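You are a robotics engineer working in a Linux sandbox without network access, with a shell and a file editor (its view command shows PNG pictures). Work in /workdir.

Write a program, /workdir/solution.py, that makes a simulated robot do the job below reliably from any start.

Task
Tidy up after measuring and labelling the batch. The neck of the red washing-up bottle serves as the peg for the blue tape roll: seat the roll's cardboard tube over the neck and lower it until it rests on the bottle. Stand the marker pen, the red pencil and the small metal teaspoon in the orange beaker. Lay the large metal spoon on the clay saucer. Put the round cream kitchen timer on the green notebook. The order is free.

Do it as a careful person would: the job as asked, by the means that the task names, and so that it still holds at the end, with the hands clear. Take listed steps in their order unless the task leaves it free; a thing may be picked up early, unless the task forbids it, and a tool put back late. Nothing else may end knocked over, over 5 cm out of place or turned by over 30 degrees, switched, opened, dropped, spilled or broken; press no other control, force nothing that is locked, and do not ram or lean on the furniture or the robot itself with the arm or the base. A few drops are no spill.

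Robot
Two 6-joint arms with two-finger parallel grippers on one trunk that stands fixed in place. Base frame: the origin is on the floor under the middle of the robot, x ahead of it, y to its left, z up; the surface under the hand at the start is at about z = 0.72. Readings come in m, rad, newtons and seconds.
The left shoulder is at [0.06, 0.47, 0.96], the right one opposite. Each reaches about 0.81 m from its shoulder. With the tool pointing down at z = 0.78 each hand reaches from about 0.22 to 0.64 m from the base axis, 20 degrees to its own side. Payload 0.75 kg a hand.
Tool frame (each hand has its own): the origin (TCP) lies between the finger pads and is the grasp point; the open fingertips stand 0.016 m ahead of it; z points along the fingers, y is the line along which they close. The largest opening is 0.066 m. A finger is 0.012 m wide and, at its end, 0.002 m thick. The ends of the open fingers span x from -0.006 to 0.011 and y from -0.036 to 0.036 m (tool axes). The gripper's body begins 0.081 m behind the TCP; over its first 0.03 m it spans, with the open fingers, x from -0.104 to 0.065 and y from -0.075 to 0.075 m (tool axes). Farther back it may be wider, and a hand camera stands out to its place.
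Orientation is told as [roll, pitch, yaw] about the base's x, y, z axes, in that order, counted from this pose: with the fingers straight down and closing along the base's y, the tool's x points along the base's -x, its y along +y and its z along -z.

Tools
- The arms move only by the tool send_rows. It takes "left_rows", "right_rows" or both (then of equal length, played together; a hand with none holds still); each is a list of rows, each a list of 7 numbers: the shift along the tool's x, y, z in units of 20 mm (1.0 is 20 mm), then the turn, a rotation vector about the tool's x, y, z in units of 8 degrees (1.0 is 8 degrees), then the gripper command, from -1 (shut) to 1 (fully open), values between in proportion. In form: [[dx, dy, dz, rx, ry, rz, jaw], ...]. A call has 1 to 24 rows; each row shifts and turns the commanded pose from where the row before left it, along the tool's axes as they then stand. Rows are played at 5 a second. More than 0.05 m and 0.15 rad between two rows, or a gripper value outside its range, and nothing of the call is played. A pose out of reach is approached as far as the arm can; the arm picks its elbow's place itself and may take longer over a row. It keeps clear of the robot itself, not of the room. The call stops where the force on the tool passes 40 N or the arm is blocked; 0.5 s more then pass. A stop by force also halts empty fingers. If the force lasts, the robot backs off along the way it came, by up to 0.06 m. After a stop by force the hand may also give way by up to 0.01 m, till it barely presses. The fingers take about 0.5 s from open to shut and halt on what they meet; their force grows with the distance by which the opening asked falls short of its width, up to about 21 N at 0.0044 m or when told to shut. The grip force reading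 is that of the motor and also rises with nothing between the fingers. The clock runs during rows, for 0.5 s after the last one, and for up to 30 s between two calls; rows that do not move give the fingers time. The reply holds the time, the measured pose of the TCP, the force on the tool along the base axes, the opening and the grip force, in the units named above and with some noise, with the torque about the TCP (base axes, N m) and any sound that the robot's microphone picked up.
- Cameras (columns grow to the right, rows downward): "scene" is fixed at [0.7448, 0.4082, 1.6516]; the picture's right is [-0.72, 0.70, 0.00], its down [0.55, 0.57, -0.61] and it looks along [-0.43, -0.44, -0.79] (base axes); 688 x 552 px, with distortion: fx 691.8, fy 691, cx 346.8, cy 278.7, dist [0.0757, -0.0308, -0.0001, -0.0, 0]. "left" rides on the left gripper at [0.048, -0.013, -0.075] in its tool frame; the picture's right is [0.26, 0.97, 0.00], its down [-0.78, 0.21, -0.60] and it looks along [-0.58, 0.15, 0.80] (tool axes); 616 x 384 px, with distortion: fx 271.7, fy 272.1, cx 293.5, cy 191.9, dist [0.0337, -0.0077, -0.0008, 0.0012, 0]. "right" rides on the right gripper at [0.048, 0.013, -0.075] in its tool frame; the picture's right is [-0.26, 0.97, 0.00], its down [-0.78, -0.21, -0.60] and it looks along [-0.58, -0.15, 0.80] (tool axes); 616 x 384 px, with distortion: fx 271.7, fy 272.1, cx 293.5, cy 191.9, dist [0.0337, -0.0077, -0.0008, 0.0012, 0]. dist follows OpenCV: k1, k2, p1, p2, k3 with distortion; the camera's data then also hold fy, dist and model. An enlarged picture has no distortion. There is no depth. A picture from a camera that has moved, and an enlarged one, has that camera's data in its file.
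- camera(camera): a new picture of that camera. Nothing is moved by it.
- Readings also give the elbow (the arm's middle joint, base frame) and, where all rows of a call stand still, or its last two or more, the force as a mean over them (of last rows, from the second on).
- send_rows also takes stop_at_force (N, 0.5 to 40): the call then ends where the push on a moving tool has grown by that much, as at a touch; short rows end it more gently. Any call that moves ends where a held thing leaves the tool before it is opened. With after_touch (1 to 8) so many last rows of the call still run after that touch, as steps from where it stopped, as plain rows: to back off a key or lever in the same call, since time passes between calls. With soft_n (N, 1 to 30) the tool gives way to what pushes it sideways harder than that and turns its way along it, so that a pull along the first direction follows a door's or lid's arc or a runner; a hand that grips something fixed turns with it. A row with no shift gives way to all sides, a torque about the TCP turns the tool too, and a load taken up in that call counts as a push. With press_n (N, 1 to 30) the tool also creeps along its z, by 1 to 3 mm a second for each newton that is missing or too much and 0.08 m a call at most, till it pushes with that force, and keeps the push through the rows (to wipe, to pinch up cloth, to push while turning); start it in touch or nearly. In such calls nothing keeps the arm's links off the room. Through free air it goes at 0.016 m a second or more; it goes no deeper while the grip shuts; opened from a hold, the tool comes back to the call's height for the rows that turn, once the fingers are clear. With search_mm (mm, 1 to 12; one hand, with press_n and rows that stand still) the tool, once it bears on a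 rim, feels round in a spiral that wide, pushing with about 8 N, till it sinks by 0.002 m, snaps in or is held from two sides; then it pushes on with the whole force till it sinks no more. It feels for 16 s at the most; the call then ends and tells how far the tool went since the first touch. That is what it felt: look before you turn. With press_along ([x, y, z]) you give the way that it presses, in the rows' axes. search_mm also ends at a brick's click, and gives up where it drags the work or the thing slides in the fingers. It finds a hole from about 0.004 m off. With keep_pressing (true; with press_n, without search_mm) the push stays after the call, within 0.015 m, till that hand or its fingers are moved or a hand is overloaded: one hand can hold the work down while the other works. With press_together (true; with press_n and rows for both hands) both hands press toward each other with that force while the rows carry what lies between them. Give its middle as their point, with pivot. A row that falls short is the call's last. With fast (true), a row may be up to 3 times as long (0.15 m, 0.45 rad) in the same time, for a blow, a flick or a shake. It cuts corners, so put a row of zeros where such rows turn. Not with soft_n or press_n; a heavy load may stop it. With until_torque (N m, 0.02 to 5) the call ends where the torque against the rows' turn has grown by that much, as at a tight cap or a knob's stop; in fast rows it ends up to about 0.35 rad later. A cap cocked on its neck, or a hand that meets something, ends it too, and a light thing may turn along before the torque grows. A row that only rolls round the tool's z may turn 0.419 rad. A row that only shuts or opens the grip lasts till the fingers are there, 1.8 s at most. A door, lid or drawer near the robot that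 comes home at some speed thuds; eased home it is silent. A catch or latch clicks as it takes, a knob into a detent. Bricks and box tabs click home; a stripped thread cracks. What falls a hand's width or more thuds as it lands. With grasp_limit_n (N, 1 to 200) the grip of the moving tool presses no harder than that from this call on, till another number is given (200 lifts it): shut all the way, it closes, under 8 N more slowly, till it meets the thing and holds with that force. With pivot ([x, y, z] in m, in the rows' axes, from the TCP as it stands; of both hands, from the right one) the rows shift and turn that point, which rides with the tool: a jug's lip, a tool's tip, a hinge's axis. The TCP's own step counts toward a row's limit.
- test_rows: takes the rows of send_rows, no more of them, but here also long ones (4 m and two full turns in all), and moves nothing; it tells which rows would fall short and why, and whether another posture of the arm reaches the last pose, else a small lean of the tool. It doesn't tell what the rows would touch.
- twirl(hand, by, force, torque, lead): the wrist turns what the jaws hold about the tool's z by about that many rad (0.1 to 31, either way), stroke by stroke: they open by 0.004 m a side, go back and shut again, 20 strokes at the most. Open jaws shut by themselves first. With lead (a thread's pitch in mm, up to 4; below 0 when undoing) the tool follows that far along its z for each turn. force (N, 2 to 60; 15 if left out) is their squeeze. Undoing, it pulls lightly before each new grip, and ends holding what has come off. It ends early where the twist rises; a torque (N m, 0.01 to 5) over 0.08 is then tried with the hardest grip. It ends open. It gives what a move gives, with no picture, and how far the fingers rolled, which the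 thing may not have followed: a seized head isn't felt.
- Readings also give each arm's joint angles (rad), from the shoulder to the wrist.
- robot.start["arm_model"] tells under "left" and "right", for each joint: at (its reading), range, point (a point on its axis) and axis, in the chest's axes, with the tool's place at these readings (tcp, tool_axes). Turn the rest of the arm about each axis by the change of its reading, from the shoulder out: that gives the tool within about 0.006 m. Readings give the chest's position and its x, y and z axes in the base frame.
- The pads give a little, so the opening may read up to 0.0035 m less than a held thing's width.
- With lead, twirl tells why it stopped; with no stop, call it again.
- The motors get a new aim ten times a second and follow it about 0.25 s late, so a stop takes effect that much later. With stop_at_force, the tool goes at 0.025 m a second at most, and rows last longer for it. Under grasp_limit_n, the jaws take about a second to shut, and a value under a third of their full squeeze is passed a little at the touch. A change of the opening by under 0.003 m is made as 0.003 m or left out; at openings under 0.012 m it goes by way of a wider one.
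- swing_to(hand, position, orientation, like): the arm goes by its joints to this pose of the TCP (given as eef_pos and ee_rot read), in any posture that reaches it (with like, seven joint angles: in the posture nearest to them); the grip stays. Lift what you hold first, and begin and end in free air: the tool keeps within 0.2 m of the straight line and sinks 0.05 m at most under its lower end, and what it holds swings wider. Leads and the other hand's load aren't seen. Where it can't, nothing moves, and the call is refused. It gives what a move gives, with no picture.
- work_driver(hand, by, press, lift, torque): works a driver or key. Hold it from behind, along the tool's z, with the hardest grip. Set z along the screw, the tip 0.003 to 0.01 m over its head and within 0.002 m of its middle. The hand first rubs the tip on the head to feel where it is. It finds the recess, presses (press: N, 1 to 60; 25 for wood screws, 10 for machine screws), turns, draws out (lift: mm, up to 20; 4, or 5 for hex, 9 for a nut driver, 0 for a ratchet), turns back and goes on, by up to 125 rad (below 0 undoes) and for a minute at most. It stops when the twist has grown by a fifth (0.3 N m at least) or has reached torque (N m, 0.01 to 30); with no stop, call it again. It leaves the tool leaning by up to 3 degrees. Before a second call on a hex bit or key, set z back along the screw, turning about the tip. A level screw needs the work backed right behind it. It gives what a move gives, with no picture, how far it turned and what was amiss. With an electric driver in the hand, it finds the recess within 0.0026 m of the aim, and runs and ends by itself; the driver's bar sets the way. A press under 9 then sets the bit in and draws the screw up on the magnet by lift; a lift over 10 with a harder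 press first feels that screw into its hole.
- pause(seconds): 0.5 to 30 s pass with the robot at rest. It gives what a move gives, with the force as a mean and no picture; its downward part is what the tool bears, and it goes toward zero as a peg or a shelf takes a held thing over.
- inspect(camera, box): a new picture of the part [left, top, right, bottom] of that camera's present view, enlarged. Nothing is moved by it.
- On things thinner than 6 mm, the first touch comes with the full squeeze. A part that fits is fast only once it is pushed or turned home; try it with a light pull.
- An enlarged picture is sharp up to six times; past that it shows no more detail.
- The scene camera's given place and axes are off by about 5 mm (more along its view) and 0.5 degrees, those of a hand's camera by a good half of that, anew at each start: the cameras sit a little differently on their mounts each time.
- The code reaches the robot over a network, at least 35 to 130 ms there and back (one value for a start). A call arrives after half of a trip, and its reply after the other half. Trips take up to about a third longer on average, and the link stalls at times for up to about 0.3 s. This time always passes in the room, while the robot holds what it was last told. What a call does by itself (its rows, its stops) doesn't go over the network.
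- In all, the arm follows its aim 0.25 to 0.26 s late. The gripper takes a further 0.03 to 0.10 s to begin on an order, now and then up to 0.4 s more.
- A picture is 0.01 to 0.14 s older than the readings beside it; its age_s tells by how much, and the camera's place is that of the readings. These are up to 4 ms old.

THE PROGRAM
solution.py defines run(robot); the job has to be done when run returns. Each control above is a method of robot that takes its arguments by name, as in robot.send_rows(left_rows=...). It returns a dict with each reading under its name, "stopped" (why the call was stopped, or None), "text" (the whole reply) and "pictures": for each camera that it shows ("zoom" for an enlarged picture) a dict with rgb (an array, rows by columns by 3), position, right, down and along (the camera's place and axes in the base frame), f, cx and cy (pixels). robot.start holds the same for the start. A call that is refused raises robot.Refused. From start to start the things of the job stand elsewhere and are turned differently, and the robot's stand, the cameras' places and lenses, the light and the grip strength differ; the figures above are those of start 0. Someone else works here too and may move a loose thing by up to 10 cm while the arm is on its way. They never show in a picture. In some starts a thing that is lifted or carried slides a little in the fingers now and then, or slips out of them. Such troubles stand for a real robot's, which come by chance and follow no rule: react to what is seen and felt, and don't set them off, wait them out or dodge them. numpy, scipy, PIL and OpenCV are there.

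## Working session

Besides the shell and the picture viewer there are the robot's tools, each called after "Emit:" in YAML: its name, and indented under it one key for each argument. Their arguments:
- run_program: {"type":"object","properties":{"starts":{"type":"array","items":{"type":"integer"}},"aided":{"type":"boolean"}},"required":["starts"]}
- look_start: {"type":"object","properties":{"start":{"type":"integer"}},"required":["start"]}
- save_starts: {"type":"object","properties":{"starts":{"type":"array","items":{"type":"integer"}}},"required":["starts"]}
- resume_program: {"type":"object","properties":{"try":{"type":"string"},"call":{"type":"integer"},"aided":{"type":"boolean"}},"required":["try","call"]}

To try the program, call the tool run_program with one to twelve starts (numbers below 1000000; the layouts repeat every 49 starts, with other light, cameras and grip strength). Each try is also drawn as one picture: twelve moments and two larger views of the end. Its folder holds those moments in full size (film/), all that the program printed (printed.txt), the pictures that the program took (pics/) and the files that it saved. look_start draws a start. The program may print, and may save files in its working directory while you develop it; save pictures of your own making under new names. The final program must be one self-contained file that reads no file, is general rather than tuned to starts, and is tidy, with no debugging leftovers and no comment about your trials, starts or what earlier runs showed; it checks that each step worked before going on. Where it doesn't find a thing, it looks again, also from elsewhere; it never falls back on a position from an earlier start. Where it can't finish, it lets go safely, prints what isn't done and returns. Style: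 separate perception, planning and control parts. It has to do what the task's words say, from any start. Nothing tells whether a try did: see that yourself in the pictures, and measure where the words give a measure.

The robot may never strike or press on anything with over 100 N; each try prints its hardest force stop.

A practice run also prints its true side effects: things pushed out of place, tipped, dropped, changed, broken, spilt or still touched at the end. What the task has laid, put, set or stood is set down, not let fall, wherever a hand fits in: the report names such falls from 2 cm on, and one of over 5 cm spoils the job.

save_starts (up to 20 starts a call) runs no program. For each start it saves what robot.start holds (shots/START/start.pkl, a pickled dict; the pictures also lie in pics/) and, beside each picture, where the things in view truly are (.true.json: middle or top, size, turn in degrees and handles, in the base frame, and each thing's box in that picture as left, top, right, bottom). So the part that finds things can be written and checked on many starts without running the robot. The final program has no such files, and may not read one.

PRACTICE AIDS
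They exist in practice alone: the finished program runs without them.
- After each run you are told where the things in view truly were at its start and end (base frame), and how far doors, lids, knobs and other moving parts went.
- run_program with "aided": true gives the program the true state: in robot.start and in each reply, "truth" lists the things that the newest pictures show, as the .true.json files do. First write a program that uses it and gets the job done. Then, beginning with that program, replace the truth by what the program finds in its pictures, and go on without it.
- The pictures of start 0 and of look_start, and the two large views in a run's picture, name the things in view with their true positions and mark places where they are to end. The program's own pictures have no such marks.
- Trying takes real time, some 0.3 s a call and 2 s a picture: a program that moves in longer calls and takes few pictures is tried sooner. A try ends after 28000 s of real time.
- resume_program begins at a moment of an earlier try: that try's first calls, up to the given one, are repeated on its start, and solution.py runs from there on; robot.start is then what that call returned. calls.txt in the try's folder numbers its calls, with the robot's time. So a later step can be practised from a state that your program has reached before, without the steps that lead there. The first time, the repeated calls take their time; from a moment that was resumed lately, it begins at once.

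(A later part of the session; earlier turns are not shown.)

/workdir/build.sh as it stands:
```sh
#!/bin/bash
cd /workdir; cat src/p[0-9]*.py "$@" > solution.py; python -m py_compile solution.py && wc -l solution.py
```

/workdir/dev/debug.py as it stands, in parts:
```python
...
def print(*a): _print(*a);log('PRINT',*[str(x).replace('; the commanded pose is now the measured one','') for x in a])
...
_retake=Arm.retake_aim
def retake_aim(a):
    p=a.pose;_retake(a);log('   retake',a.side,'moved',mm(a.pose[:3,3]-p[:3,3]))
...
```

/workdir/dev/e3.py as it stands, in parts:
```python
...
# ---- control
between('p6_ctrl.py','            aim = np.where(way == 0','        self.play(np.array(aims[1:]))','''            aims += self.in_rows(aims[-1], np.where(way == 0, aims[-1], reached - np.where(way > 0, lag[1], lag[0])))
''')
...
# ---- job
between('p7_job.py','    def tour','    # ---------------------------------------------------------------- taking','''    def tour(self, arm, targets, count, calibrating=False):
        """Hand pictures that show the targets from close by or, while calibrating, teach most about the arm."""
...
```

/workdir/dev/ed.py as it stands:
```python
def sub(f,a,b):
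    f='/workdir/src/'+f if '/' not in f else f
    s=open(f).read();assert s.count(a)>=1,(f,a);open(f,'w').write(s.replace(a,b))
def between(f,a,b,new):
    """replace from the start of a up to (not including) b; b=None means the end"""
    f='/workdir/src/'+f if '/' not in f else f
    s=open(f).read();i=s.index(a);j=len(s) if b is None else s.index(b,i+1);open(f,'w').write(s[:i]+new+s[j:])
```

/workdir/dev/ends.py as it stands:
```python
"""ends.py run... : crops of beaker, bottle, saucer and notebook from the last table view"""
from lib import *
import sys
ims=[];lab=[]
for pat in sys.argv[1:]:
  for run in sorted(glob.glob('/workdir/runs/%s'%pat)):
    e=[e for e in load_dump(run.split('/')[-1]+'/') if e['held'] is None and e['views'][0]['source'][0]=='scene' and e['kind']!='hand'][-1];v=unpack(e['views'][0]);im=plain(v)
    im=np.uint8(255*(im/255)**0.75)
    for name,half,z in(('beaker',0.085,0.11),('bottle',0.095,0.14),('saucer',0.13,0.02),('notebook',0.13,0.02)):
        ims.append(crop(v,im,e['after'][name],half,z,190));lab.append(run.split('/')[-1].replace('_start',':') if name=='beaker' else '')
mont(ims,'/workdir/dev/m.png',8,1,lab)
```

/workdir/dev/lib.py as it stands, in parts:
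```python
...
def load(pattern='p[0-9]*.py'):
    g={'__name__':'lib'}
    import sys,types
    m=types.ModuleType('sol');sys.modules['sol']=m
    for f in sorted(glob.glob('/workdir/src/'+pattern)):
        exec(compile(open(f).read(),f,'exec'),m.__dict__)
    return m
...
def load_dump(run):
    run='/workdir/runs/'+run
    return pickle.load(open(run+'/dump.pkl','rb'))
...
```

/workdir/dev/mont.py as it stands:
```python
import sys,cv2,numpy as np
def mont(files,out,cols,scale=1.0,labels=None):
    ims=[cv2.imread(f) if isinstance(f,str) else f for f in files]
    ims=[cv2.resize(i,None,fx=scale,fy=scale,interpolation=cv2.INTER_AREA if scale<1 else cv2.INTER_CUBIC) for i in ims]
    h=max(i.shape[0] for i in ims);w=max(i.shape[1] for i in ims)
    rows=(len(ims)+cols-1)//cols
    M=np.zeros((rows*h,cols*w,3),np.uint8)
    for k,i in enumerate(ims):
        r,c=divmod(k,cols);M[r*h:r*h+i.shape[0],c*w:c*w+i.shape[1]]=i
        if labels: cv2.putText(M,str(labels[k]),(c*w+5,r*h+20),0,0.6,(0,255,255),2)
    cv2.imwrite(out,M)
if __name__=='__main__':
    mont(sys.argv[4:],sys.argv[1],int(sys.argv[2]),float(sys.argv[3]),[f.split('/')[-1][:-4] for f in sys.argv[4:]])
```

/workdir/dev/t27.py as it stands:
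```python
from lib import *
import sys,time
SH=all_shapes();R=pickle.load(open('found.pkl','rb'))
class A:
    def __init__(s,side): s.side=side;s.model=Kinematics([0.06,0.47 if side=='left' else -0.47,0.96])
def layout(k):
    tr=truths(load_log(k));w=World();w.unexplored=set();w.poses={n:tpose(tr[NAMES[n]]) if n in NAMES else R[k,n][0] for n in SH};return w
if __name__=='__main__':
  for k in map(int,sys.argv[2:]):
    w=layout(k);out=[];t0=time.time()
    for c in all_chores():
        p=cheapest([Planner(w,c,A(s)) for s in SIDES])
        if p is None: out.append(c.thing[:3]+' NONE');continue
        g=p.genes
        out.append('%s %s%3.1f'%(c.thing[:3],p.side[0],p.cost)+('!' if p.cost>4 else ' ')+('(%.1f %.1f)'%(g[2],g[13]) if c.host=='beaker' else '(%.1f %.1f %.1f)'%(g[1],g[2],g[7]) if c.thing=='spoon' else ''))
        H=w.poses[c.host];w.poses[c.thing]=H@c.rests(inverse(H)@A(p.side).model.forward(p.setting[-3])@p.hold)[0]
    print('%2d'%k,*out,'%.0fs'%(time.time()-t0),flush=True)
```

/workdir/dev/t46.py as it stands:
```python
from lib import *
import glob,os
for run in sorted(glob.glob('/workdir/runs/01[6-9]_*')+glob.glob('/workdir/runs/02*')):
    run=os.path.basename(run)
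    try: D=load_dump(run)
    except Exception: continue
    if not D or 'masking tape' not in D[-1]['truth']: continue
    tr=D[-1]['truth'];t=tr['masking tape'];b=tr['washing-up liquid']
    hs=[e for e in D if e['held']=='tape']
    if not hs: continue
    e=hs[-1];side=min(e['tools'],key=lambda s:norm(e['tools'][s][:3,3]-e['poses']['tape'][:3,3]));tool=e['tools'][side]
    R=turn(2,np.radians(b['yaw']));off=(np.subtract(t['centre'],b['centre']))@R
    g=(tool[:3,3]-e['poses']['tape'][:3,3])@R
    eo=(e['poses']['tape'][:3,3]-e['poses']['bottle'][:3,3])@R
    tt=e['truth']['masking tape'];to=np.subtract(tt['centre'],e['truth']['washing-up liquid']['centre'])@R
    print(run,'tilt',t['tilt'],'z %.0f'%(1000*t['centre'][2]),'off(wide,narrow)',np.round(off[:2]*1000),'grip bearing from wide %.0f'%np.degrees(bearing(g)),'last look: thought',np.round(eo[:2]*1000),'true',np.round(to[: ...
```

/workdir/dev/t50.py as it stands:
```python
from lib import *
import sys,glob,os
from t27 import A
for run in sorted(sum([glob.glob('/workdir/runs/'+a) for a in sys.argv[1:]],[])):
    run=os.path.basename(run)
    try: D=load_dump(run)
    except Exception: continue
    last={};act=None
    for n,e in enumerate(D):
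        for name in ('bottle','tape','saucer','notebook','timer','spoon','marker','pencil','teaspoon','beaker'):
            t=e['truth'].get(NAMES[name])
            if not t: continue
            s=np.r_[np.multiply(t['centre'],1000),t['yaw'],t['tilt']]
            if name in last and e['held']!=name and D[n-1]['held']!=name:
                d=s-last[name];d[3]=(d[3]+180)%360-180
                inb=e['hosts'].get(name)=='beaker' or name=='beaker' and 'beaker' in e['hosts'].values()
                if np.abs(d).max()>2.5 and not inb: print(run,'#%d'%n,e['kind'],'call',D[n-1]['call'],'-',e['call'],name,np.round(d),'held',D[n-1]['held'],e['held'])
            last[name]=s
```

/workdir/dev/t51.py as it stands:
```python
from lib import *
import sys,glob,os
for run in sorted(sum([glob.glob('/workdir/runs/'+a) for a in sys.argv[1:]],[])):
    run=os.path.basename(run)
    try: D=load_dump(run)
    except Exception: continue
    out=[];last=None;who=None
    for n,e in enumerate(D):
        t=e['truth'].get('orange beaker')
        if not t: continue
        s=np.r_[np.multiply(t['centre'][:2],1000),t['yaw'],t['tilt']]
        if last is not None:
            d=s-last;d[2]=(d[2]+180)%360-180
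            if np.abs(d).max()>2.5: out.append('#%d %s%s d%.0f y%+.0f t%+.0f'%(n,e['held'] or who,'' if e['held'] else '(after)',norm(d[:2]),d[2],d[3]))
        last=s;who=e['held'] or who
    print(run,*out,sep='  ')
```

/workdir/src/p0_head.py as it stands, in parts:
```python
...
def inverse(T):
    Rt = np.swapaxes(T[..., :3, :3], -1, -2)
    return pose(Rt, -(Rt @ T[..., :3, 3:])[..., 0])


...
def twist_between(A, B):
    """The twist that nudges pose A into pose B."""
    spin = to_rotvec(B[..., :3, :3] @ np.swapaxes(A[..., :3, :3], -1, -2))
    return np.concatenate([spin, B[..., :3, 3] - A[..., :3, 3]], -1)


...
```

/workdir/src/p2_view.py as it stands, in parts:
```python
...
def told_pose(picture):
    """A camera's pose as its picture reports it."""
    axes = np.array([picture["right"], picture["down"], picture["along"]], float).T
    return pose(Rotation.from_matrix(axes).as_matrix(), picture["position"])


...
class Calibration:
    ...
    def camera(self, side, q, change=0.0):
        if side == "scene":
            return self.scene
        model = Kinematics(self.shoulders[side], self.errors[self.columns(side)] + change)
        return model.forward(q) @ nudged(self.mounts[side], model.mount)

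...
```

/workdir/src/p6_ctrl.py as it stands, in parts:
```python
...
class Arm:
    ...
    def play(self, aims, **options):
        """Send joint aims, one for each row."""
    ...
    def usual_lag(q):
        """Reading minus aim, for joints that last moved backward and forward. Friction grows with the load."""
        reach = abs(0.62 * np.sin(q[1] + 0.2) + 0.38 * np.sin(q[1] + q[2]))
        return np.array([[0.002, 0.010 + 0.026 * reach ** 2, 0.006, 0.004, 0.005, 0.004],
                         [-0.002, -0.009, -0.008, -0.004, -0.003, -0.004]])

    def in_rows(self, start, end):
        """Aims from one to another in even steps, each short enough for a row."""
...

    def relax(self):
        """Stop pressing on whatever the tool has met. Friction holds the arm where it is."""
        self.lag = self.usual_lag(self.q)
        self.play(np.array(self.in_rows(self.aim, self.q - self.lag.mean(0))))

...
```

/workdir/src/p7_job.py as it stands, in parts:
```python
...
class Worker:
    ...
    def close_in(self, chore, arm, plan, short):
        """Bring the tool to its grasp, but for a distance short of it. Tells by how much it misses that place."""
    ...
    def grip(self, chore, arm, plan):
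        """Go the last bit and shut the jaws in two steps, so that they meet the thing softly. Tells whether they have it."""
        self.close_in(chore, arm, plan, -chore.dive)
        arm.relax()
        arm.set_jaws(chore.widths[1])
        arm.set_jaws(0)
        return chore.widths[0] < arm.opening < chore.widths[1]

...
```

```bash
cd /workdir/dev && cat > t52.py <<'EOF'
from lib import *
import json,glob,sys
run=sys.argv[1];D=load_dump(run)
J={int(f.split('/')[-1][:3]):f for f in glob.glob('/workdir/runs/%s/pics/*_right.json'%run)+glob.glob('/workdir/runs/%s/pics/*_left.json'%run)}
for n in map(int,sys.argv[2:]):
    e=D[n];c=e['call']-1
    if c not in J: print(n,'no',c);continue
    j=json.load(open(J[c]));T=told_pose(j);V=e['views'][1]['T'];tw=twist_between(T,V);side='right' if 'right' in J[c] else 'left'
    tool=e['tools'][side];asread=T@inverse(V)@tool
    print(n,c,'cam shift',np.round(tw[3:]*1000,1),'rot',np.round(np.degrees(tw[:3]),2),'tcp',np.round(tool[:3,3]*1000,1),'tcp-read~',np.round((tool[:3,3]-asread[:3,3])*1000,1),'y axis',np.round(tool[:3,1],3),'z',np.round(tool[:3,2],2),'scene',np.round(e['views'][0]['T'][:3,3]*1000,1))
EOF
python t52.py 029_start57 17 18 21 22 25 26 28 29 31 32 45 46; sed -n '/PLAN teaspoon/,/PLAN marker/p' ../runs/029_start57/log.txt | grep track | cut -c1-120
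```

```text
17 no 208
18 no 218
21 no 259
22 no 269
25 no 319
26 no 329
28 361 cam shift [-90.3  62.5   2.3] rot [-19.16 -11.5  175.9 ] tcp [ 522.8 -102.3  794.8] tcp-read~ [ 4.7 -8.   8.1] y axis [0.403 0.911 0.086] z [ 0.2   0.01 -0.98] scene [ 471.2  898.7 1899. ]
29 371 cam shift [-91.4  62.5  -1.3] rot [-20.2  -12.71 176.43] tcp [ 522.6 -101.9  767.3] tcp-read~ [ 3.  -8.6  4.4] y axis [0.398 0.913 0.089] z [ 0.2   0.01 -0.98] scene [ 471.2  898.7 1898.9]
31 no 404
32 no 409
45 no 554
46 no 563
 493   #17 track teaspoon here 0.72/1.6 other 0.76 by 6 at 469,-93,0 yaw 155 moved 0.8  
 507   #18 track teaspoon here 0.77/1.6 other 0.76 by 3 at 469,-93,0 yaw 155 moved 0.0  
 538   #19 track teaspoon here 0.16/0.9 other 0.90 by 13 at 475,-81,0 yaw 156 moved 13.3  true 480,-80,7 yaw 163.0 tilt 
 589   #21 track teaspoon here 0.61/1.7 other 0.74 by 3 at 475,-83,0 yaw 160 moved 1.4  
 602   #22 track teaspoon here 0.65/1.8 other 0.76 by 5 at 476,-83,0 yaw 159 moved 1.8  
 629   #23 track teaspoon here 0.52/0.6 other 0.91 by 7 at 477,-78,0 yaw 154 moved 6.6  true 481,-77,7 yaw 161.0 tilt 18
 707   #25 track teaspoon here 0.68/1.7 other 0.70 by 3 at 475,-79,0 yaw 156 moved 0.3  
 721   #26 track teaspoon here 0.68/1.8 other 0.73 by 6 at 476,-79,0 yaw 156 moved 0.2  
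 751   #27 track teaspoon here 0.70/0.6 other 0.64 by 26 at 476,-79,0 yaw 156 moved 0.0  
 791   #28 track teaspoon here 0.69/1.2 other 0.72 by 2 at 475,-79,0 yaw 156 moved 0.3  
 805   #29 track teaspoon here 0.69/1.3 other 0.70 by 9 at 475,-79,0 yaw 157 moved 0.2  
 833   #30 track teaspoon here 0.81/0.6 other 0.90 by 5 at 475,-79,0 yaw 157 moved 0.0  
 874   #31 track teaspoon here 0.66/1.4 other 0.77 by 8 at 476,-79,0 yaw 157 moved 0.2  
 884   #32 track teaspoon here 0.72/1.4 other 0.76 by 2 at 476,-79,0 yaw 157 moved 0.5  
 926   #33 track teaspoon here 0.48/0.6 other 0.78 by 12 at 486,-86,0 yaw 157 moved 11.6  true 491,-84,7 yaw 159.0 tilt 
1172   #45 track teaspoon here 0.76/1.7 other 0.77 by 1 at 487,-86,0 yaw 158 moved 1.3  
1184   #46 track teaspoon here 0.76/1.7 other 0.76 by 1 at 486,-86,0 yaw 159 moved 0.5  
1215   #47 track beaker here 0.94/0.5 other 0.93 by 2 at 548,26,0 yaw 0 moved 0.4  
1229   #48 track beaker here 0.94/0.5 other 0.95 by 1 at 547,26,0 yaw 0 moved 0.2  
```

```bash
cd /workdir/dev && ls ../runs/029_start57/pics | grep -v json | sed -n 60,110p | tr '\n' ' '; cat > t52.py <<'EOF'
from lib import *
import json,glob,sys
run=sys.argv[1];D=load_dump(run)
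J=[(f,told_pose(json.load(open(f)))) for f in glob.glob('/workdir/runs/%s/pics/*_right.json'%run)+glob.glob('/workdir/runs/%s/pics/*_left.json'%run)]
for n in map(int,sys.argv[2:]):
    e=D[n];V=e['views'][1]['T'];im=cv2.imdecode(e['views'][1]['rgb'],1)[::8,::8,1].ravel()
    f,T=max(J,key=lambda j:np.corrcoef(cv2.imread(j[0][:-4]+'png')[::8,::8,1].ravel(),im)[0,1]);tw=twist_between(T,V);side='right' if 'right' in f else 'left'
    tool=e['tools'][side];asread=T@inverse(V)@tool
    print(n,f[-14:],'rot',np.round(np.degrees(tw[:3]),2),'tcp',np.round(tool[:3,3]*1000,1),'tcp-read~',np.round((tool[:3,3]-asread[:3,3])*1000,1),'y axis',np.round(tool[:3,1],3),'z',np.round(tool[:3,2],2))
EOF
python t52.py 029_start57 18 22 26 29 32 46
```

```text
193_left.png 194_zoom.png 197_left.png 198_zoom.png 212_left.png 213_zoom.png 216_left.png 217_zoom.png 227_zoom.png 228_zoom.png 229_zoom.png 230_zoom.png 231_zoom.png 232_zoom.png 242_right.png 243_zoom.png 253_right.png 254_zoom.png 273_zoom.png 274_zoom.png 275_zoom.png 276_zoom.png 277_zoom.png 278_zoom.png 280_right.png 282_right.png 285_right.png 288_zoom.png 289_zoom.png 290_zoom.png 291_zoom.png 292_zoom.png 293_zoom.png 297_right.png 298_zoom.png 307_right.png 308_zoom.png 326_zoom.png 327_zoom.png 328_zoom.png 329_zoom.png 330_zoom.png 331_zoom.png 336_right.png 338_right.png 342_right.png 346_zoom.png 347_zoom.png 348_zoom.png 349_zoom.png 350_zoom.png 18 253_right.json rot [-1.44  1.78 -2.49] tcp [ 516.5 -118.   763. ] tcp-read~ [-3.1 -7.5  1.6] y axis [0.429 0.902 0.043] z [ 0.07  0.02 -1.  ]
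22 307_right.json rot [-0.93  2.79 -2.38] tcp [ 521.2 -102.1  765.2] tcp-read~ [-2.5 -8.5  1. ] y axis [-0.345 -0.934 -0.092] z [ 0.11  0.06 -0.99]
26 371_right.json rot [-1.01  3.07 -2.01] tcp [ 517.2 -101.5  764.4] tcp-read~ [-2.4 -8.2  1.5] y axis [-0.399 -0.912 -0.094] z [-0.02  0.11 -0.99]
29 415_right.json rot [-1.48  1.75 -2.78] tcp [ 522.6 -101.9  767.3] tcp-read~ [-3.4 -8.3  0.1] y axis [0.398 0.913 0.089] z [ 0.2   0.01 -0.98]
32 455_right.json rot [-1.57  2.31 -2.07] tcp [519.5 -99.5 764.7] tcp-read~ [-4.5 -7.8  1.5] y axis [0.397 0.913 0.096] z [-0.03  0.12 -0.99]
46 614_right.json rot [-0.95  2.39 -2.77] tcp [ 529.6 -105.1  765. ] tcp-read~ [-2.5 -9.1 -0.1] y axis [-0.366 -0.927 -0.085] z [ 0.26 -0.01 -0.97]
```

```bash
cd /workdir && cat > solution.py <<'EOF'
import numpy as np,cv2
def run(robot):
    ims=[]
    def snap():
        p=robot.camera(camera='scene')['pictures']['scene'];d=np.array([0.51,-0.105,0.73])-p['position'];u=p['cx']+p['f']*(d@p['right'])/(d@p['along']);v=p['cy']+p['f']*(d@p['down'])/(d@p['along'])
        z=robot.inspect(camera='scene',box=[int(u-40),int(v-32),int(u+40),int(v+32)])['pictures']['zoom']['rgb']
        h=robot.camera(camera='right')['pictures']['right']['rgb'][60:330,150:490]
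        ims.append(np.vstack([cv2.resize((255*(x/255)**0.6).astype(np.uint8),(480,384)) for x in (z,h)]))
    snap()
    for w in (0.012,0.0):
        s=robot.send_rows(right_rows=[[0,0,-0.2*(w>0),0,0,0,2*w/0.066-1],[0,0,0,0,0,0,2*w/0.066-1]]);print(s['right_eef_pos'],s['right_gripper_width']);snap()
    cv2.imwrite('probe.png',np.hstack(ims)[...,::-1])
EOF
```

```text
(no output)
```

Emit:
resume_program:
  try: "029_start57"
  call: 224

```text
start 57: the program ran to its end; ended at 363 s after 11 calls; force stops 0; side effects: teaspoon is still touched; picture: runs/033_start57/film.png
truly, at the start (base frame, m): kitchen timer middle [0.472, -0.186, 0.737], turned -175.0 degrees; notebook middle [0.345, -0.325, 0.726], turned -88.0 degrees; spoon middle [0.26, 0.18, 0.729], turned -90.0 degrees; plant saucer middle [0.376, 0.35, 0.734], turned 89.0 degrees; marker pen middle [0.367, 0.074, 0.729], turned -10.0 degrees; orange beaker middle [0.552, 0.028, 0.778], turned -1.0 degrees; pencil middle [0.372, -0.073, 0.724], turned 93.0 degrees; teaspoon middle [0.474, -0.092, 0.727], turned 155.0 degrees; masking tape middle [0.4, 0.173, 0.732], turned -179.0 degrees; washing-up liquid middle [0.5, 0.183, 0.832], turned 90.0 degrees; dial middle [0.472, -0.186, 0.768], turned to 0.0 degrees (shut 0.0, open 355.0)
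truly, at the end (base frame, m): kitchen timer middle [0.344, -0.323, 0.75], turned 127.0 degrees; notebook middle [0.345, -0.325, 0.726], turned -88.0 degrees; spoon middle [0.338, 0.335, 0.746], turned 22.0 degrees; plant saucer middle [0.376, 0.35, 0.734], turned 89.0 degrees; marker pen middle [0.367, 0.074, 0.729], turned -10.0 degrees; orange beaker middle [0.552, 0.028, 0.778], turned -1.0 degrees; pencil middle [0.372, -0.073, 0.724], turned 93.0 degrees; teaspoon middle [0.474, -0.09, 0.727], turned 156.0 degrees; masking tape middle [0.494, 0.181, 0.858], turned 159.0 degrees; washing-up liquid middle [0.499, 0.183, 0.832], turned 89.0 degrees; big vinegar bottle middle [0.731, -0.207, 0.913], turned -46.0 degrees; dial middle [0.344, -0.323, 0.781], turned to 0.0 degrees (shut 0.0, open 355.0); wide funnel middle [0.86, 0.1, 0.788], turned -90.0 degrees; steel basin middle [0.7, -0.5, 0.773], turned -90.0 degrees; white bottle cap middle [0.731, -0.207, 1.099], turned -46.0 degrees
truly, parts that move: dial turns from 0 (shut) to 355 (open) degrees: 0 at the start, 0 to 0 on the way, 0 at the end
[0.5222, -0.1058, 0.7387] 0.0123
[0.5212, -0.1065, 0.7387] 0.0083
```

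View /workdir/runs/033_start57/probe.png

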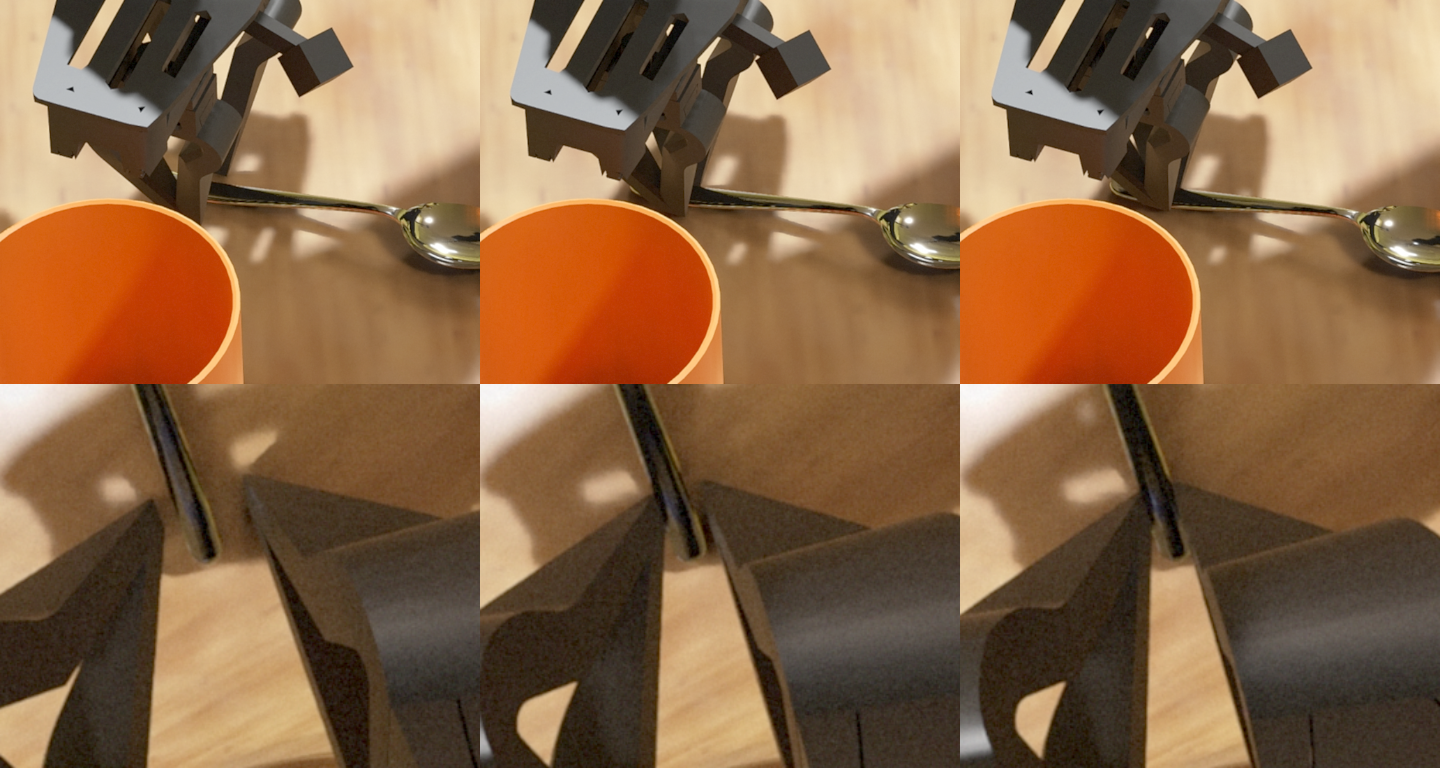

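```bash
cd /workdir && sed -n 143,154p runs/029_start57/calls.txt | tr '\n' ';'; cat > solution.py <<'EOF'
import numpy as np
def run(robot):
    s=robot.start
    print('tcp',s['left_eef_pos'],s['left_ee_rot'],s['left_contact_force'],s['left_gripper_width'])
    r=robot.camera(camera='scene')
    for t in r['truth']:
        if t['name'] in('masking tape','washing-up liquid'): print(t['name'],t['centre'],t['yaw'],t['tilt'])
EOF
```

```text
143 253.8 s send_rows;144 254.6 s send_rows;145 254.7 s camera;146 255.8 s inspect;147 257.5 s send_rows;148 258.3 s send_rows;149 259.5 s send_rows;150 260.9 s send_rows;151 261.9 s send_rows;152 264.2 s send_rows;153 269.4 s send_rows;154 270.6 s send_rows;
```

Emit:
resume_program:
  try: "029_start57"
  call: 149
  aided: true

```text
start 57: the program ran to its end; ended at 260 s after 1 calls; force stops 0; side effects: dish soap is still touched; picture: runs/034_start57/film.png
truly, at the start (base frame, m): kitchen timer middle [0.472, -0.186, 0.737], turned -175.0 degrees; notebook middle [0.345, -0.325, 0.726], turned -88.0 degrees; spoon middle [0.26, 0.18, 0.729], turned -90.0 degrees; plant saucer middle [0.376, 0.35, 0.734], turned 89.0 degrees; marker pen middle [0.367, 0.074, 0.729], turned -10.0 degrees; orange beaker middle [0.552, 0.028, 0.778], turned -1.0 degrees; pencil middle [0.372, -0.073, 0.724], turned 93.0 degrees; teaspoon middle [0.474, -0.092, 0.727], turned 155.0 degrees; masking tape middle [0.4, 0.173, 0.732], turned -179.0 degrees; washing-up liquid middle [0.5, 0.183, 0.832], turned 90.0 degrees; dial middle [0.472, -0.186, 0.768], turned to 0.0 degrees (shut 0.0, open 355.0)
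truly, at the end (base frame, m): kitchen timer middle [0.344, -0.323, 0.75], turned 127.0 degrees; notebook middle [0.345, -0.325, 0.726], turned -88.0 degrees; spoon middle [0.26, 0.18, 0.729], turned -90.0 degrees; plant saucer middle [0.376, 0.35, 0.734], turned 89.0 degrees; marker pen middle [0.367, 0.074, 0.729], turned -10.0 degrees; orange beaker middle [0.552, 0.028, 0.778], turned -1.0 degrees; pencil middle [0.372, -0.073, 0.724], turned 93.0 degrees; teaspoon middle [0.474, -0.092, 0.727], turned 155.0 degrees; masking tape middle [0.5, 0.182, 0.859], turned 159.0 degrees; washing-up liquid middle [0.501, 0.183, 0.833], turned 90.0 degrees; dial middle [0.344, -0.323, 0.781], turned to 0.0 degrees (shut 0.0, open 355.0); pestle middle [0.814, 0.313, 0.814], turned -44.0 degrees; mortar middle [0.839, 0.289, 0.765], turned -70.0 degrees; wide funnel middle [0.86, 0.1, 0.788], turned -90.0 degrees
truly, parts that move: dial turns from 0 (shut) to 355 (open) degrees: 0 at the start, 0 to 0 on the way, 0 at the end
tcp [0.4614, 0.2103, 0.8703] [0.03, 0.706, -2.021] [1.6, -2.0, 3.2] 0.0243
masking tape [0.5, 0.182, 0.859] 159.0 4
washing-up liquid [0.501, 0.183, 0.833] 90.0 0
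```

```bash
cd /workdir/dev && cat > e1.py <<'EOF'
from ed import *
between('p6_ctrl.py',"    def relax(self):","    def retake_aim",'''    def ease_off(self):
        """Press only half as hard on whatever the tool has met."""
        self.lag = self.usual_lag(self.q)
        self.play(np.array(self.in_rows(self.aim, (self.aim + self.q - self.lag.mean(0)) / 2)))

''')
sub('p7_job.py',"arm.relax()","arm.ease_off()")
sub('p7_job.py','''        """Go the last bit and shut the jaws in two steps, so that they meet the thing softly. Tells whether they have it."""
        self.close_in(chore, arm, plan, -chore.dive)
''','''        """Go the last bit, deeper after a miss, and shut the jaws in two steps. Tells whether they have the thing."""
        misses = min(len(self.world.bad_grasps[chore.thing]), 2)
        self.close_in(chore, arm, plan, -chore.dive * (1 + misses / 2))
''')
EOF
python e1.py && cd .. && ./build.sh dev/debug.py
```

```text
2196 solution.py
```

Emit:
run_program:
  starts: [57,20,21,22,23]
  aided: true

```text
start 57: the program ran to its end; ended at 811 s after 482 calls; force stops 0; side effects: none; picture: runs/035_start57/film.png
truly, at the start (base frame, m): kitchen timer middle [0.472, -0.186, 0.737], turned -175.0 degrees; notebook middle [0.345, -0.325, 0.726], turned -88.0 degrees; spoon middle [0.26, 0.18, 0.729], turned -90.0 degrees; plant saucer middle [0.376, 0.35, 0.734], turned 89.0 degrees; marker pen middle [0.367, 0.074, 0.729], turned -10.0 degrees; orange beaker middle [0.552, 0.028, 0.778], turned -1.0 degrees; pencil middle [0.372, -0.073, 0.724], turned 93.0 degrees; teaspoon middle [0.474, -0.092, 0.727], turned 155.0 degrees; masking tape middle [0.4, 0.173, 0.732], turned -179.0 degrees; washing-up liquid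 middle [0.5, 0.183, 0.832], turned 90.0 degrees; dial middle [0.472, -0.186, 0.768], turned to 0.0 degrees (shut 0.0, open 355.0)
truly, at the end (base frame, m): kitchen timer middle [0.345, -0.326, 0.75], turned 130.0 degrees; notebook middle [0.345, -0.325, 0.726], turned -88.0 degrees; spoon middle [0.342, 0.329, 0.746], turned 31.0 degrees; plant saucer middle [0.376, 0.35, 0.734], turned 89.0 degrees; marker pen middle [0.559, 0.03, 0.787], turned -150.0 degrees; orange beaker middle [0.553, 0.029, 0.778], turned -1.0 degrees; pencil middle [0.535, 0.015, 0.8], turned -14.0 degrees; teaspoon middle [0.563, 0.044, 0.789], turned -139.0 degrees; masking tape middle [0.503, 0.179, 0.858], turned 161.0 degrees; washing-up liquid middle [0.499, 0.185, 0.832], turned 88.0 degrees; dial middle [0.345, -0.326, 0.781], turned to 0.0 degrees (shut 0.0, open 355.0)
truly, parts that move: dial turns from 0 (shut) to 355 (open) degrees: 0 at the start, 0 to 0 on the way, 0 at the end
the tape is not to be seen
the bottle is not to be seen
the tape is not to be seen
not done: the tape is not known to be on or in the bottle

start 20: the program ran to its end; ended at 496 s after 371 calls; force stops 0; side effects: none; picture: runs/035_start20/film.png
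truly, at the start (base frame, m): kitchen timer middle [0.508, -0.256, 0.737], turned 6.0 degrees; notebook middle [0.296, -0.242, 0.726], turned 63.0 degrees; spoon middle [0.303, 0.221, 0.729], turned -92.0 degrees; plant saucer middle [0.48, 0.352, 0.734], turned -85.0 degrees; marker pen middle [0.412, 0.042, 0.729], turned 167.0 degrees; orange beaker middle [0.547, -0.008, 0.778], turned 173.0 degrees; pencil middle [0.386, -0.017, 0.724], turned -10.0 degrees; teaspoon middle [0.278, -0.078, 0.727], turned -178.0 degrees; masking tape middle [0.419, 0.151, 0.732], turned 83.0 degrees; washing-up liquid middle [0.663, 0.094, 0.832], turned 150.0 degrees; dial middle [0.508, -0.256, 0.768], turned to 0.0 degrees (shut 0.0, open 355.0)
truly, at the end (base frame, m): kitchen timer middle [0.298, -0.236, 0.75], turned -17.0 degrees; notebook middle [0.296, -0.242, 0.726], turned 63.0 degrees; spoon middle [0.438, 0.351, 0.746], turned 0.0 degrees; plant saucer middle [0.48, 0.352, 0.734], turned -85.0 degrees; marker pen middle [0.554, -0.014, 0.788], turned 25.0 degrees; orange beaker middle [0.547, -0.008, 0.778], turned 173.0 degrees; pencil middle [0.532, -0.02, 0.799], turned 82.0 degrees; teaspoon middle [0.558, 0.004, 0.789], turned -136.0 degrees; masking tape middle [0.661, 0.093, 0.86], turned -173.0 degrees; washing-up liquid middle [0.663, 0.094, 0.832], turned 150.0 degrees; dial middle [0.298, -0.236, 0.781], turned to 0.0 degrees (shut 0.0, open 355.0)
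truly, parts that move: dial turns from 0 (shut) to 355 (open) degrees: 0 at the start, 0 to 0 on the way, 0 at the end

start 21: the program ran to its end; ended at 494 s after 340 calls; force stops 0; side effects: none; picture: runs/035_start21/film.png
truly, at the start (base frame, m): kitchen timer middle [0.524, -0.406, 0.737], turned 99.0 degrees; notebook middle [0.318, -0.439, 0.726], turned -111.0 degrees; spoon middle [0.223, -0.028, 0.729], turned -87.0 degrees; plant saucer middle [0.42, 0.19, 0.734], turned -90.0 degrees; marker pen middle [0.482, -0.083, 0.729], turned -103.0 degrees; orange beaker middle [0.577, -0.145, 0.778], turned 19.0 degrees; pencil middle [0.295, -0.145, 0.724], turned -179.0 degrees; teaspoon middle [0.328, -0.248, 0.727], turned -30.0 degrees; masking tape middle [0.358, 0.019, 0.732], turned 158.0 degrees; washing-up liquid middle [0.579, -0.009, 0.832], turned -82.0 degrees; white bottle cap middle [0.731, -0.357, 1.099], turned -46.0 degrees
truly, at the end (base frame, m): kitchen timer middle [0.322, -0.439, 0.75], turned 30.0 degrees; notebook middle [0.318, -0.439, 0.726], turned -111.0 degrees; spoon middle [0.389, 0.158, 0.746], turned 36.0 degrees; plant saucer middle [0.42, 0.19, 0.734], turned -90.0 degrees; marker pen middle [0.578, -0.137, 0.788], turned 33.0 degrees; orange beaker middle [0.577, -0.145, 0.778], turned 19.0 degrees; pencil middle [0.577, -0.142, 0.803], turned -101.0 degrees; teaspoon middle [0.595, -0.138, 0.79], turned -162.0 degrees; masking tape middle [0.578, -0.009, 0.861], turned 163.0 degrees; washing-up liquid middle [0.579, -0.009, 0.832], turned -82.0 degrees; dial middle [0.322, -0.439, 0.781], turned to 0.0 degrees (shut 0.0, open 355.0)
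truly, parts that move: dial turns from 0 (shut) to 355 (open) degrees: 0 at the start, 0 to 0 on the way, 0 at the end

start 22: the program ran to its end; ended at 516 s after 365 calls; force stops 0; side effects: none; picture: runs/035_start22/film.png
truly, at the start (base frame, m): kitchen timer middle [0.514, -0.236, 0.737], turned 29.0 degrees; notebook middle [0.362, -0.472, 0.726], turned -71.0 degrees; spoon middle [0.246, 0.141, 0.729], turned -77.0 degrees; plant saucer middle [0.501, 0.259, 0.734], turned 97.0 degrees; marker pen middle [0.247, -0.056, 0.729], turned -17.0 degrees; orange beaker middle [0.67, -0.076, 0.778], turned 134.0 degrees; pencil middle [0.38, -0.12, 0.724], turned 0.0 degrees; teaspoon middle [0.311, -0.169, 0.727], turned -16.0 degrees; masking tape middle [0.421, 0.054, 0.732], turned 169.0 degrees; washing-up liquid middle [0.54, -0.045, 0.832], turned -83.0 degrees; dial middle [0.514, -0.236, 0.768], turned to 0.0 degrees (shut 0.0, open 355.0); white bottle cap middle [0.731, -0.307, 1.099], turned -46.0 degrees
truly, at the end (base frame, m): kitchen timer middle [0.367, -0.47, 0.75], turned -53.0 degrees; notebook middle [0.362, -0.472, 0.726], turned -71.0 degrees; spoon middle [0.523, 0.293, 0.746], turned -122.0 degrees; plant saucer middle [0.501, 0.259, 0.734], turned 97.0 degrees; marker pen middle [0.673, -0.088, 0.788], turned -146.0 degrees; orange beaker middle [0.671, -0.075, 0.778], turned 134.0 degrees; pencil middle [0.646, -0.08, 0.801], turned 66.0 degrees; teaspoon middle [0.672, -0.07, 0.784], turned -124.0 degrees; masking tape middle [0.531, -0.047, 0.857], turned 166.0 degrees; washing-up liquid middle [0.54, -0.045, 0.832], turned -83.0 degrees; dial middle [0.367, -0.47, 0.781], turned to 0.0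 degrees (shut 0.0, open 355.0)
truly, parts that move: dial turns from 0 (shut) to 355 (open) degrees: 0 at the start, 0 to 0 on the way, 0 at the end

start 23: the program ran to its end; ended at 545 s after 410 calls; force stops 0; side effects: none; picture: runs/035_start23/film.png
truly, at the start (base frame, m): kitchen timer middle [0.513, -0.152, 0.737], turned -154.0 degrees; notebook middle [0.31, -0.305, 0.726], turned -128.0 degrees; spoon middle [0.26, 0.18, 0.729], turned -90.0 degrees; plant saucer middle [0.42, 0.34, 0.734], turned -90.0 degrees; marker pen middle [0.388, 0.105, 0.729], turned -178.0 degrees; orange beaker middle [0.657, 0.045, 0.778], turned -82.0 degrees; pencil middle [0.339, 0.014, 0.724], turned 4.0 degrees; teaspoon middle [0.323, -0.101, 0.727], turned -55.0 degrees; masking tape middle [0.417, 0.193, 0.732], turned -89.0 degrees; washing-up liquid middle [0.562, 0.234, 0.832], turned 109.0 degrees; dial middle [0.513, -0.152, 0.768], turned to 0.0 degrees (shut 0.0, open 355.0)
truly, at the end (base frame, m): kitchen timer middle [0.312, -0.307, 0.75], turned -41.0 degrees; notebook middle [0.31, -0.305, 0.726], turned -128.0 degrees; spoon middle [0.389, 0.36, 0.746], turned -36.0 degrees; plant saucer middle [0.42, 0.34, 0.734], turned -90.0 degrees; marker pen middle [0.651, 0.045, 0.786], turned 179.0 degrees; orange beaker middle [0.657, 0.044, 0.778], turned -82.0 degrees; pencil middle [0.68, 0.035, 0.801], turned 104.0 degrees; teaspoon middle [0.654, 0.03, 0.788], turned 109.0 degrees; masking tape middle [0.56, 0.233, 0.861], turned -18.0 degrees; washing-up liquid middle [0.562, 0.234, 0.832], turned 109.0 degrees; dial middle [0.312, -0.307, 0.781], turned to 0.0 degrees (shut 0.0, open 355.0)
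truly, parts that move: dial turns from 0 (shut) to 355 (open) degrees: 0 at the start, 0 to 0 on the way, 0 at the end
the timer is not where it was
```

```bash
cd /workdir && grep  "tape\|bottle\|PRINT" runs/035_start57/log.txt | cut -c1-150; grep -h "confirm tape" runs/035_start2*/log.txt; cd dev && python t50.py '035*'; python t51.py '035*'; python t46.py | grep '^0[23][589]'; python ends.py '035_*'
```

```text
 276 PLAN tape  left 1.6 [0.22 0.89 0.95]
 289   #7 track tape here 0.85/1.1 other 0.85 by 1 at 398,172,0 yaw 0 moved 0.5  
 297   #8 track tape here 0.87/1.1 other 0.87 by 0 at 398,172,0 yaw 0 moved 0.0  
 348   #11 confirm tape  tilt 19 0.24 at 497,180,128 yaw 85 moved 0.0 DOUBT true 503,179,138 yaw 161.0 tilt 19
 349   #11 find tape s 0.37/0.3 at 497,180,128 yaw 85 moved 0.0 DOUBT true 503,179,138 yaw 161.0 tilt 19
 455   #12 confirm tape  tilt 19 0.25 at 497,180,128 yaw 85 moved 0.0 DOUBT true 503,179,138 yaw 161.0 tilt 19
 460   #12 find tape s 0.06/1.4 s 0.30/0.0 at 497,180,128 yaw 85 moved 0.0 DOUBT true 503,179,138 yaw 161.0 tilt 19
 460 PRINT the tape is not to be seen
 531   #17 track bottle here 0.23/0.8 other 0.35 by 77 at 497,180,0 yaw 85 moved 0.0 DOUBT true 499,185,112 yaw 88.0 tilt 0
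 531   #17 find bottle s 0.31/0.8 at 497,180,0 yaw 85 moved 0.0 DOUBT true 499,185,112 yaw 88.0 tilt 0
 531   #17 confirm tape  tilt 19 0.26 at 497,180,128 yaw 85 moved 0.0 DOUBT true 503,179,138 yaw 161.0 tilt 19
 532   #17 find tape s 0.32/0.5 at 497,180,128 yaw 85 moved 0.0 DOUBT true 503,179,138 yaw 161.0 tilt 19
 624   #22 track bottle here 0.24/0.8 other 0.35 by 77 at 497,180,0 yaw 85 moved 0.0 DOUBT true 499,185,112 yaw 88.0 tilt 0
 625   #22 find bottle s 0.31/0.8 at 497,180,0 yaw 85 moved 0.0 DOUBT true 499,185,112 yaw 88.0 tilt 0
 625   #22 confirm tape  tilt 19 0.26 at 497,180,128 yaw 85 moved 0.0 DOUBT true 503,179,138 yaw 161.0 tilt 19
 625   #22 find tape s 0.32/0.5 at 497,180,128 yaw 85 moved 0.0 DOUBT true 503,179,138 yaw 161.0 tilt 19
 706   #27 track bottle here 0.24/0.8 other 0.40 by 74 at 497,180,0 yaw 85 moved 0.0 DOUBT true 499,185,112 yaw 88.0 tilt 0
 707   #27 find bottle s 0.32/0.8 at 497,180,0 yaw 85 moved 0.0 DOUBT true 499,185,112 yaw 88.0 tilt 0
 707   #27 confirm tape  tilt 19 0.26 at 497,180,128 yaw 85 moved 0.0 DOUBT true 503,179,138 yaw 161.0 tilt 19
 707   #27 find tape s 0.32/0.5 at 497,180,128 yaw 85 moved 0.0 DOUBT true 503,179,138 yaw 161.0 tilt 19
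 787   #32 track bottle here 0.24/0.8 other 0.36 by 77 at 497,180,0 yaw 85 moved 0.0 DOUBT true 499,185,112 yaw 88.0 tilt 0
 787   #32 find bottle s 0.31/0.8 at 497,180,0 yaw 85 moved 0.0 DOUBT true 499,185,112 yaw 88.0 tilt 0
 787   #32 confirm tape  tilt 19 0.26 at 497,180,128 yaw 85 moved 0.0 DOUBT true 503,179,138 yaw 161.0 tilt 19
 788   #32 find tape s 0.32/0.5 at 497,180,128 yaw 85 moved 0.0 DOUBT true 503,179,138 yaw 161.0 tilt 19
 872   #33 track bottle here 0.35/2.5 other 0.40 by 2 at 497,180,0 yaw 85 moved 0.0 DOUBT true 499,185,112 yaw 88.0 tilt 0
 875   #33 find bottle s 0.32/2.4 s 0.39/2.4 at 497,180,0 yaw 85 moved 0.0 DOUBT true 499,185,112 yaw 88.0 tilt 0
 875   #33 confirm tape  tilt 19 0.25 at 497,180,128 yaw 85 moved 0.0 DOUBT true 503,179,138 yaw 161.0 tilt 19
 880   #33 find tape s 0.29/0.0 s 0.31/0.0 at 497,180,128 yaw 85 moved 0.0 DOUBT true 503,179,138 yaw 161.0 tilt 19
 880 PRINT the bottle is not to be seen
 968   #34 track bottle here 0.36/2.4 other 0.48 by 3 at 495,181,0 yaw 84 moved 2.0  
 969   #34 confirm tape  tilt 19 0.32 at 497,180,128 yaw 85 moved 0.0 DOUBT true 503,179,138 yaw 161.0 tilt 19
 973   #34 find tape s 0.26/0.1 s 0.30/0.0 at 497,180,128 yaw 85 moved 0.0 DOUBT true 503,179,138 yaw 161.0 tilt 19
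 973 PRINT the tape is not to be seen
 973 PRINT not done: the tape is not known to be on or in the bottle
 341   #11 confirm tape 0 tilt 5 0.92 at 657,94,128 yaw 139 moved 2.1  
 341   #11 confirm tape 0 tilt 3 0.92 at 579,-9,128 yaw 110 moved 1.5  
 336   #11 confirm tape  tilt 29 0.76 at 537,-47,128 yaw 89 moved 16.5  true 531,-47,137 yaw 166.0 tilt 29
 411   #15 confirm tape  tilt 10 0.85 at 561,232,128 yaw 109 moved 7.6  true 560,233,141 yaw -18.0 tilt 10
035_start23 #2 track call 73 - 76 timer [ 54. -12.   0.   0.   0.] held None None
035_start20
035_start21
035_start22
035_start23
035_start57
028_start18 tilt 4 z 859 off(wide,narrow) [1. 0.] grip bearing from wide 119 last look: thought [-1.  1.] true [0. 3.] tilt 1
028_start19 tilt 4 z 860 off(wide,narrow) [-1. -0.] grip bearing from wide -77 last look: thought [ 1. -1.] true [1. 4.] tilt 1
028_start53 tilt 7 z 860 off(wide,narrow) [-1. -2.] grip bearing from wide -88 last look: thought [ 0. -0.] true [0. 0.] tilt 4
028_start54 tilt 2 z 861 off(wide,narrow) [ 0. -1.] grip bearing from wide -64 last look: thought [1. 1.] true [1. 0.] tilt 0
028_start55 tilt 3 z 861 off(wide,narrow) [ 0. -1.] grip bearing from wide -64 last look: thought [0. 1.] true [1. 0.] tilt 1
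029_start57 tilt 19 z 858 off(wide,narrow) [-2.  5.] grip bearing from wide 60 last look: thought [1. 2.] true [-0.  1.] tilt 1
029_start61 tilt 10 z 858 off(wide,narrow) [ 3. -1.] grip bearing from wide 58 last look: thought [0. 0.] true [-0. -2.] tilt 0
029_start62 tilt 11 z 859 off(wide,narrow) [2. 3.] grip bearing from wide 105 last look: thought [0. 1.] true [-1. -1.] tilt 4
029_start66 tilt 2 z 860 off(wide,narrow) [-0. -1.] grip bearing from wide -55 last look: thought [1. 0.] true [ 1. -0.] tilt 0
029_start68 tilt 4 z 859 off(wide,narrow) [-1. -1.] grip bearing from wide -57 last look: thought [0. 0.] true [-1. -3.] tilt 1
```

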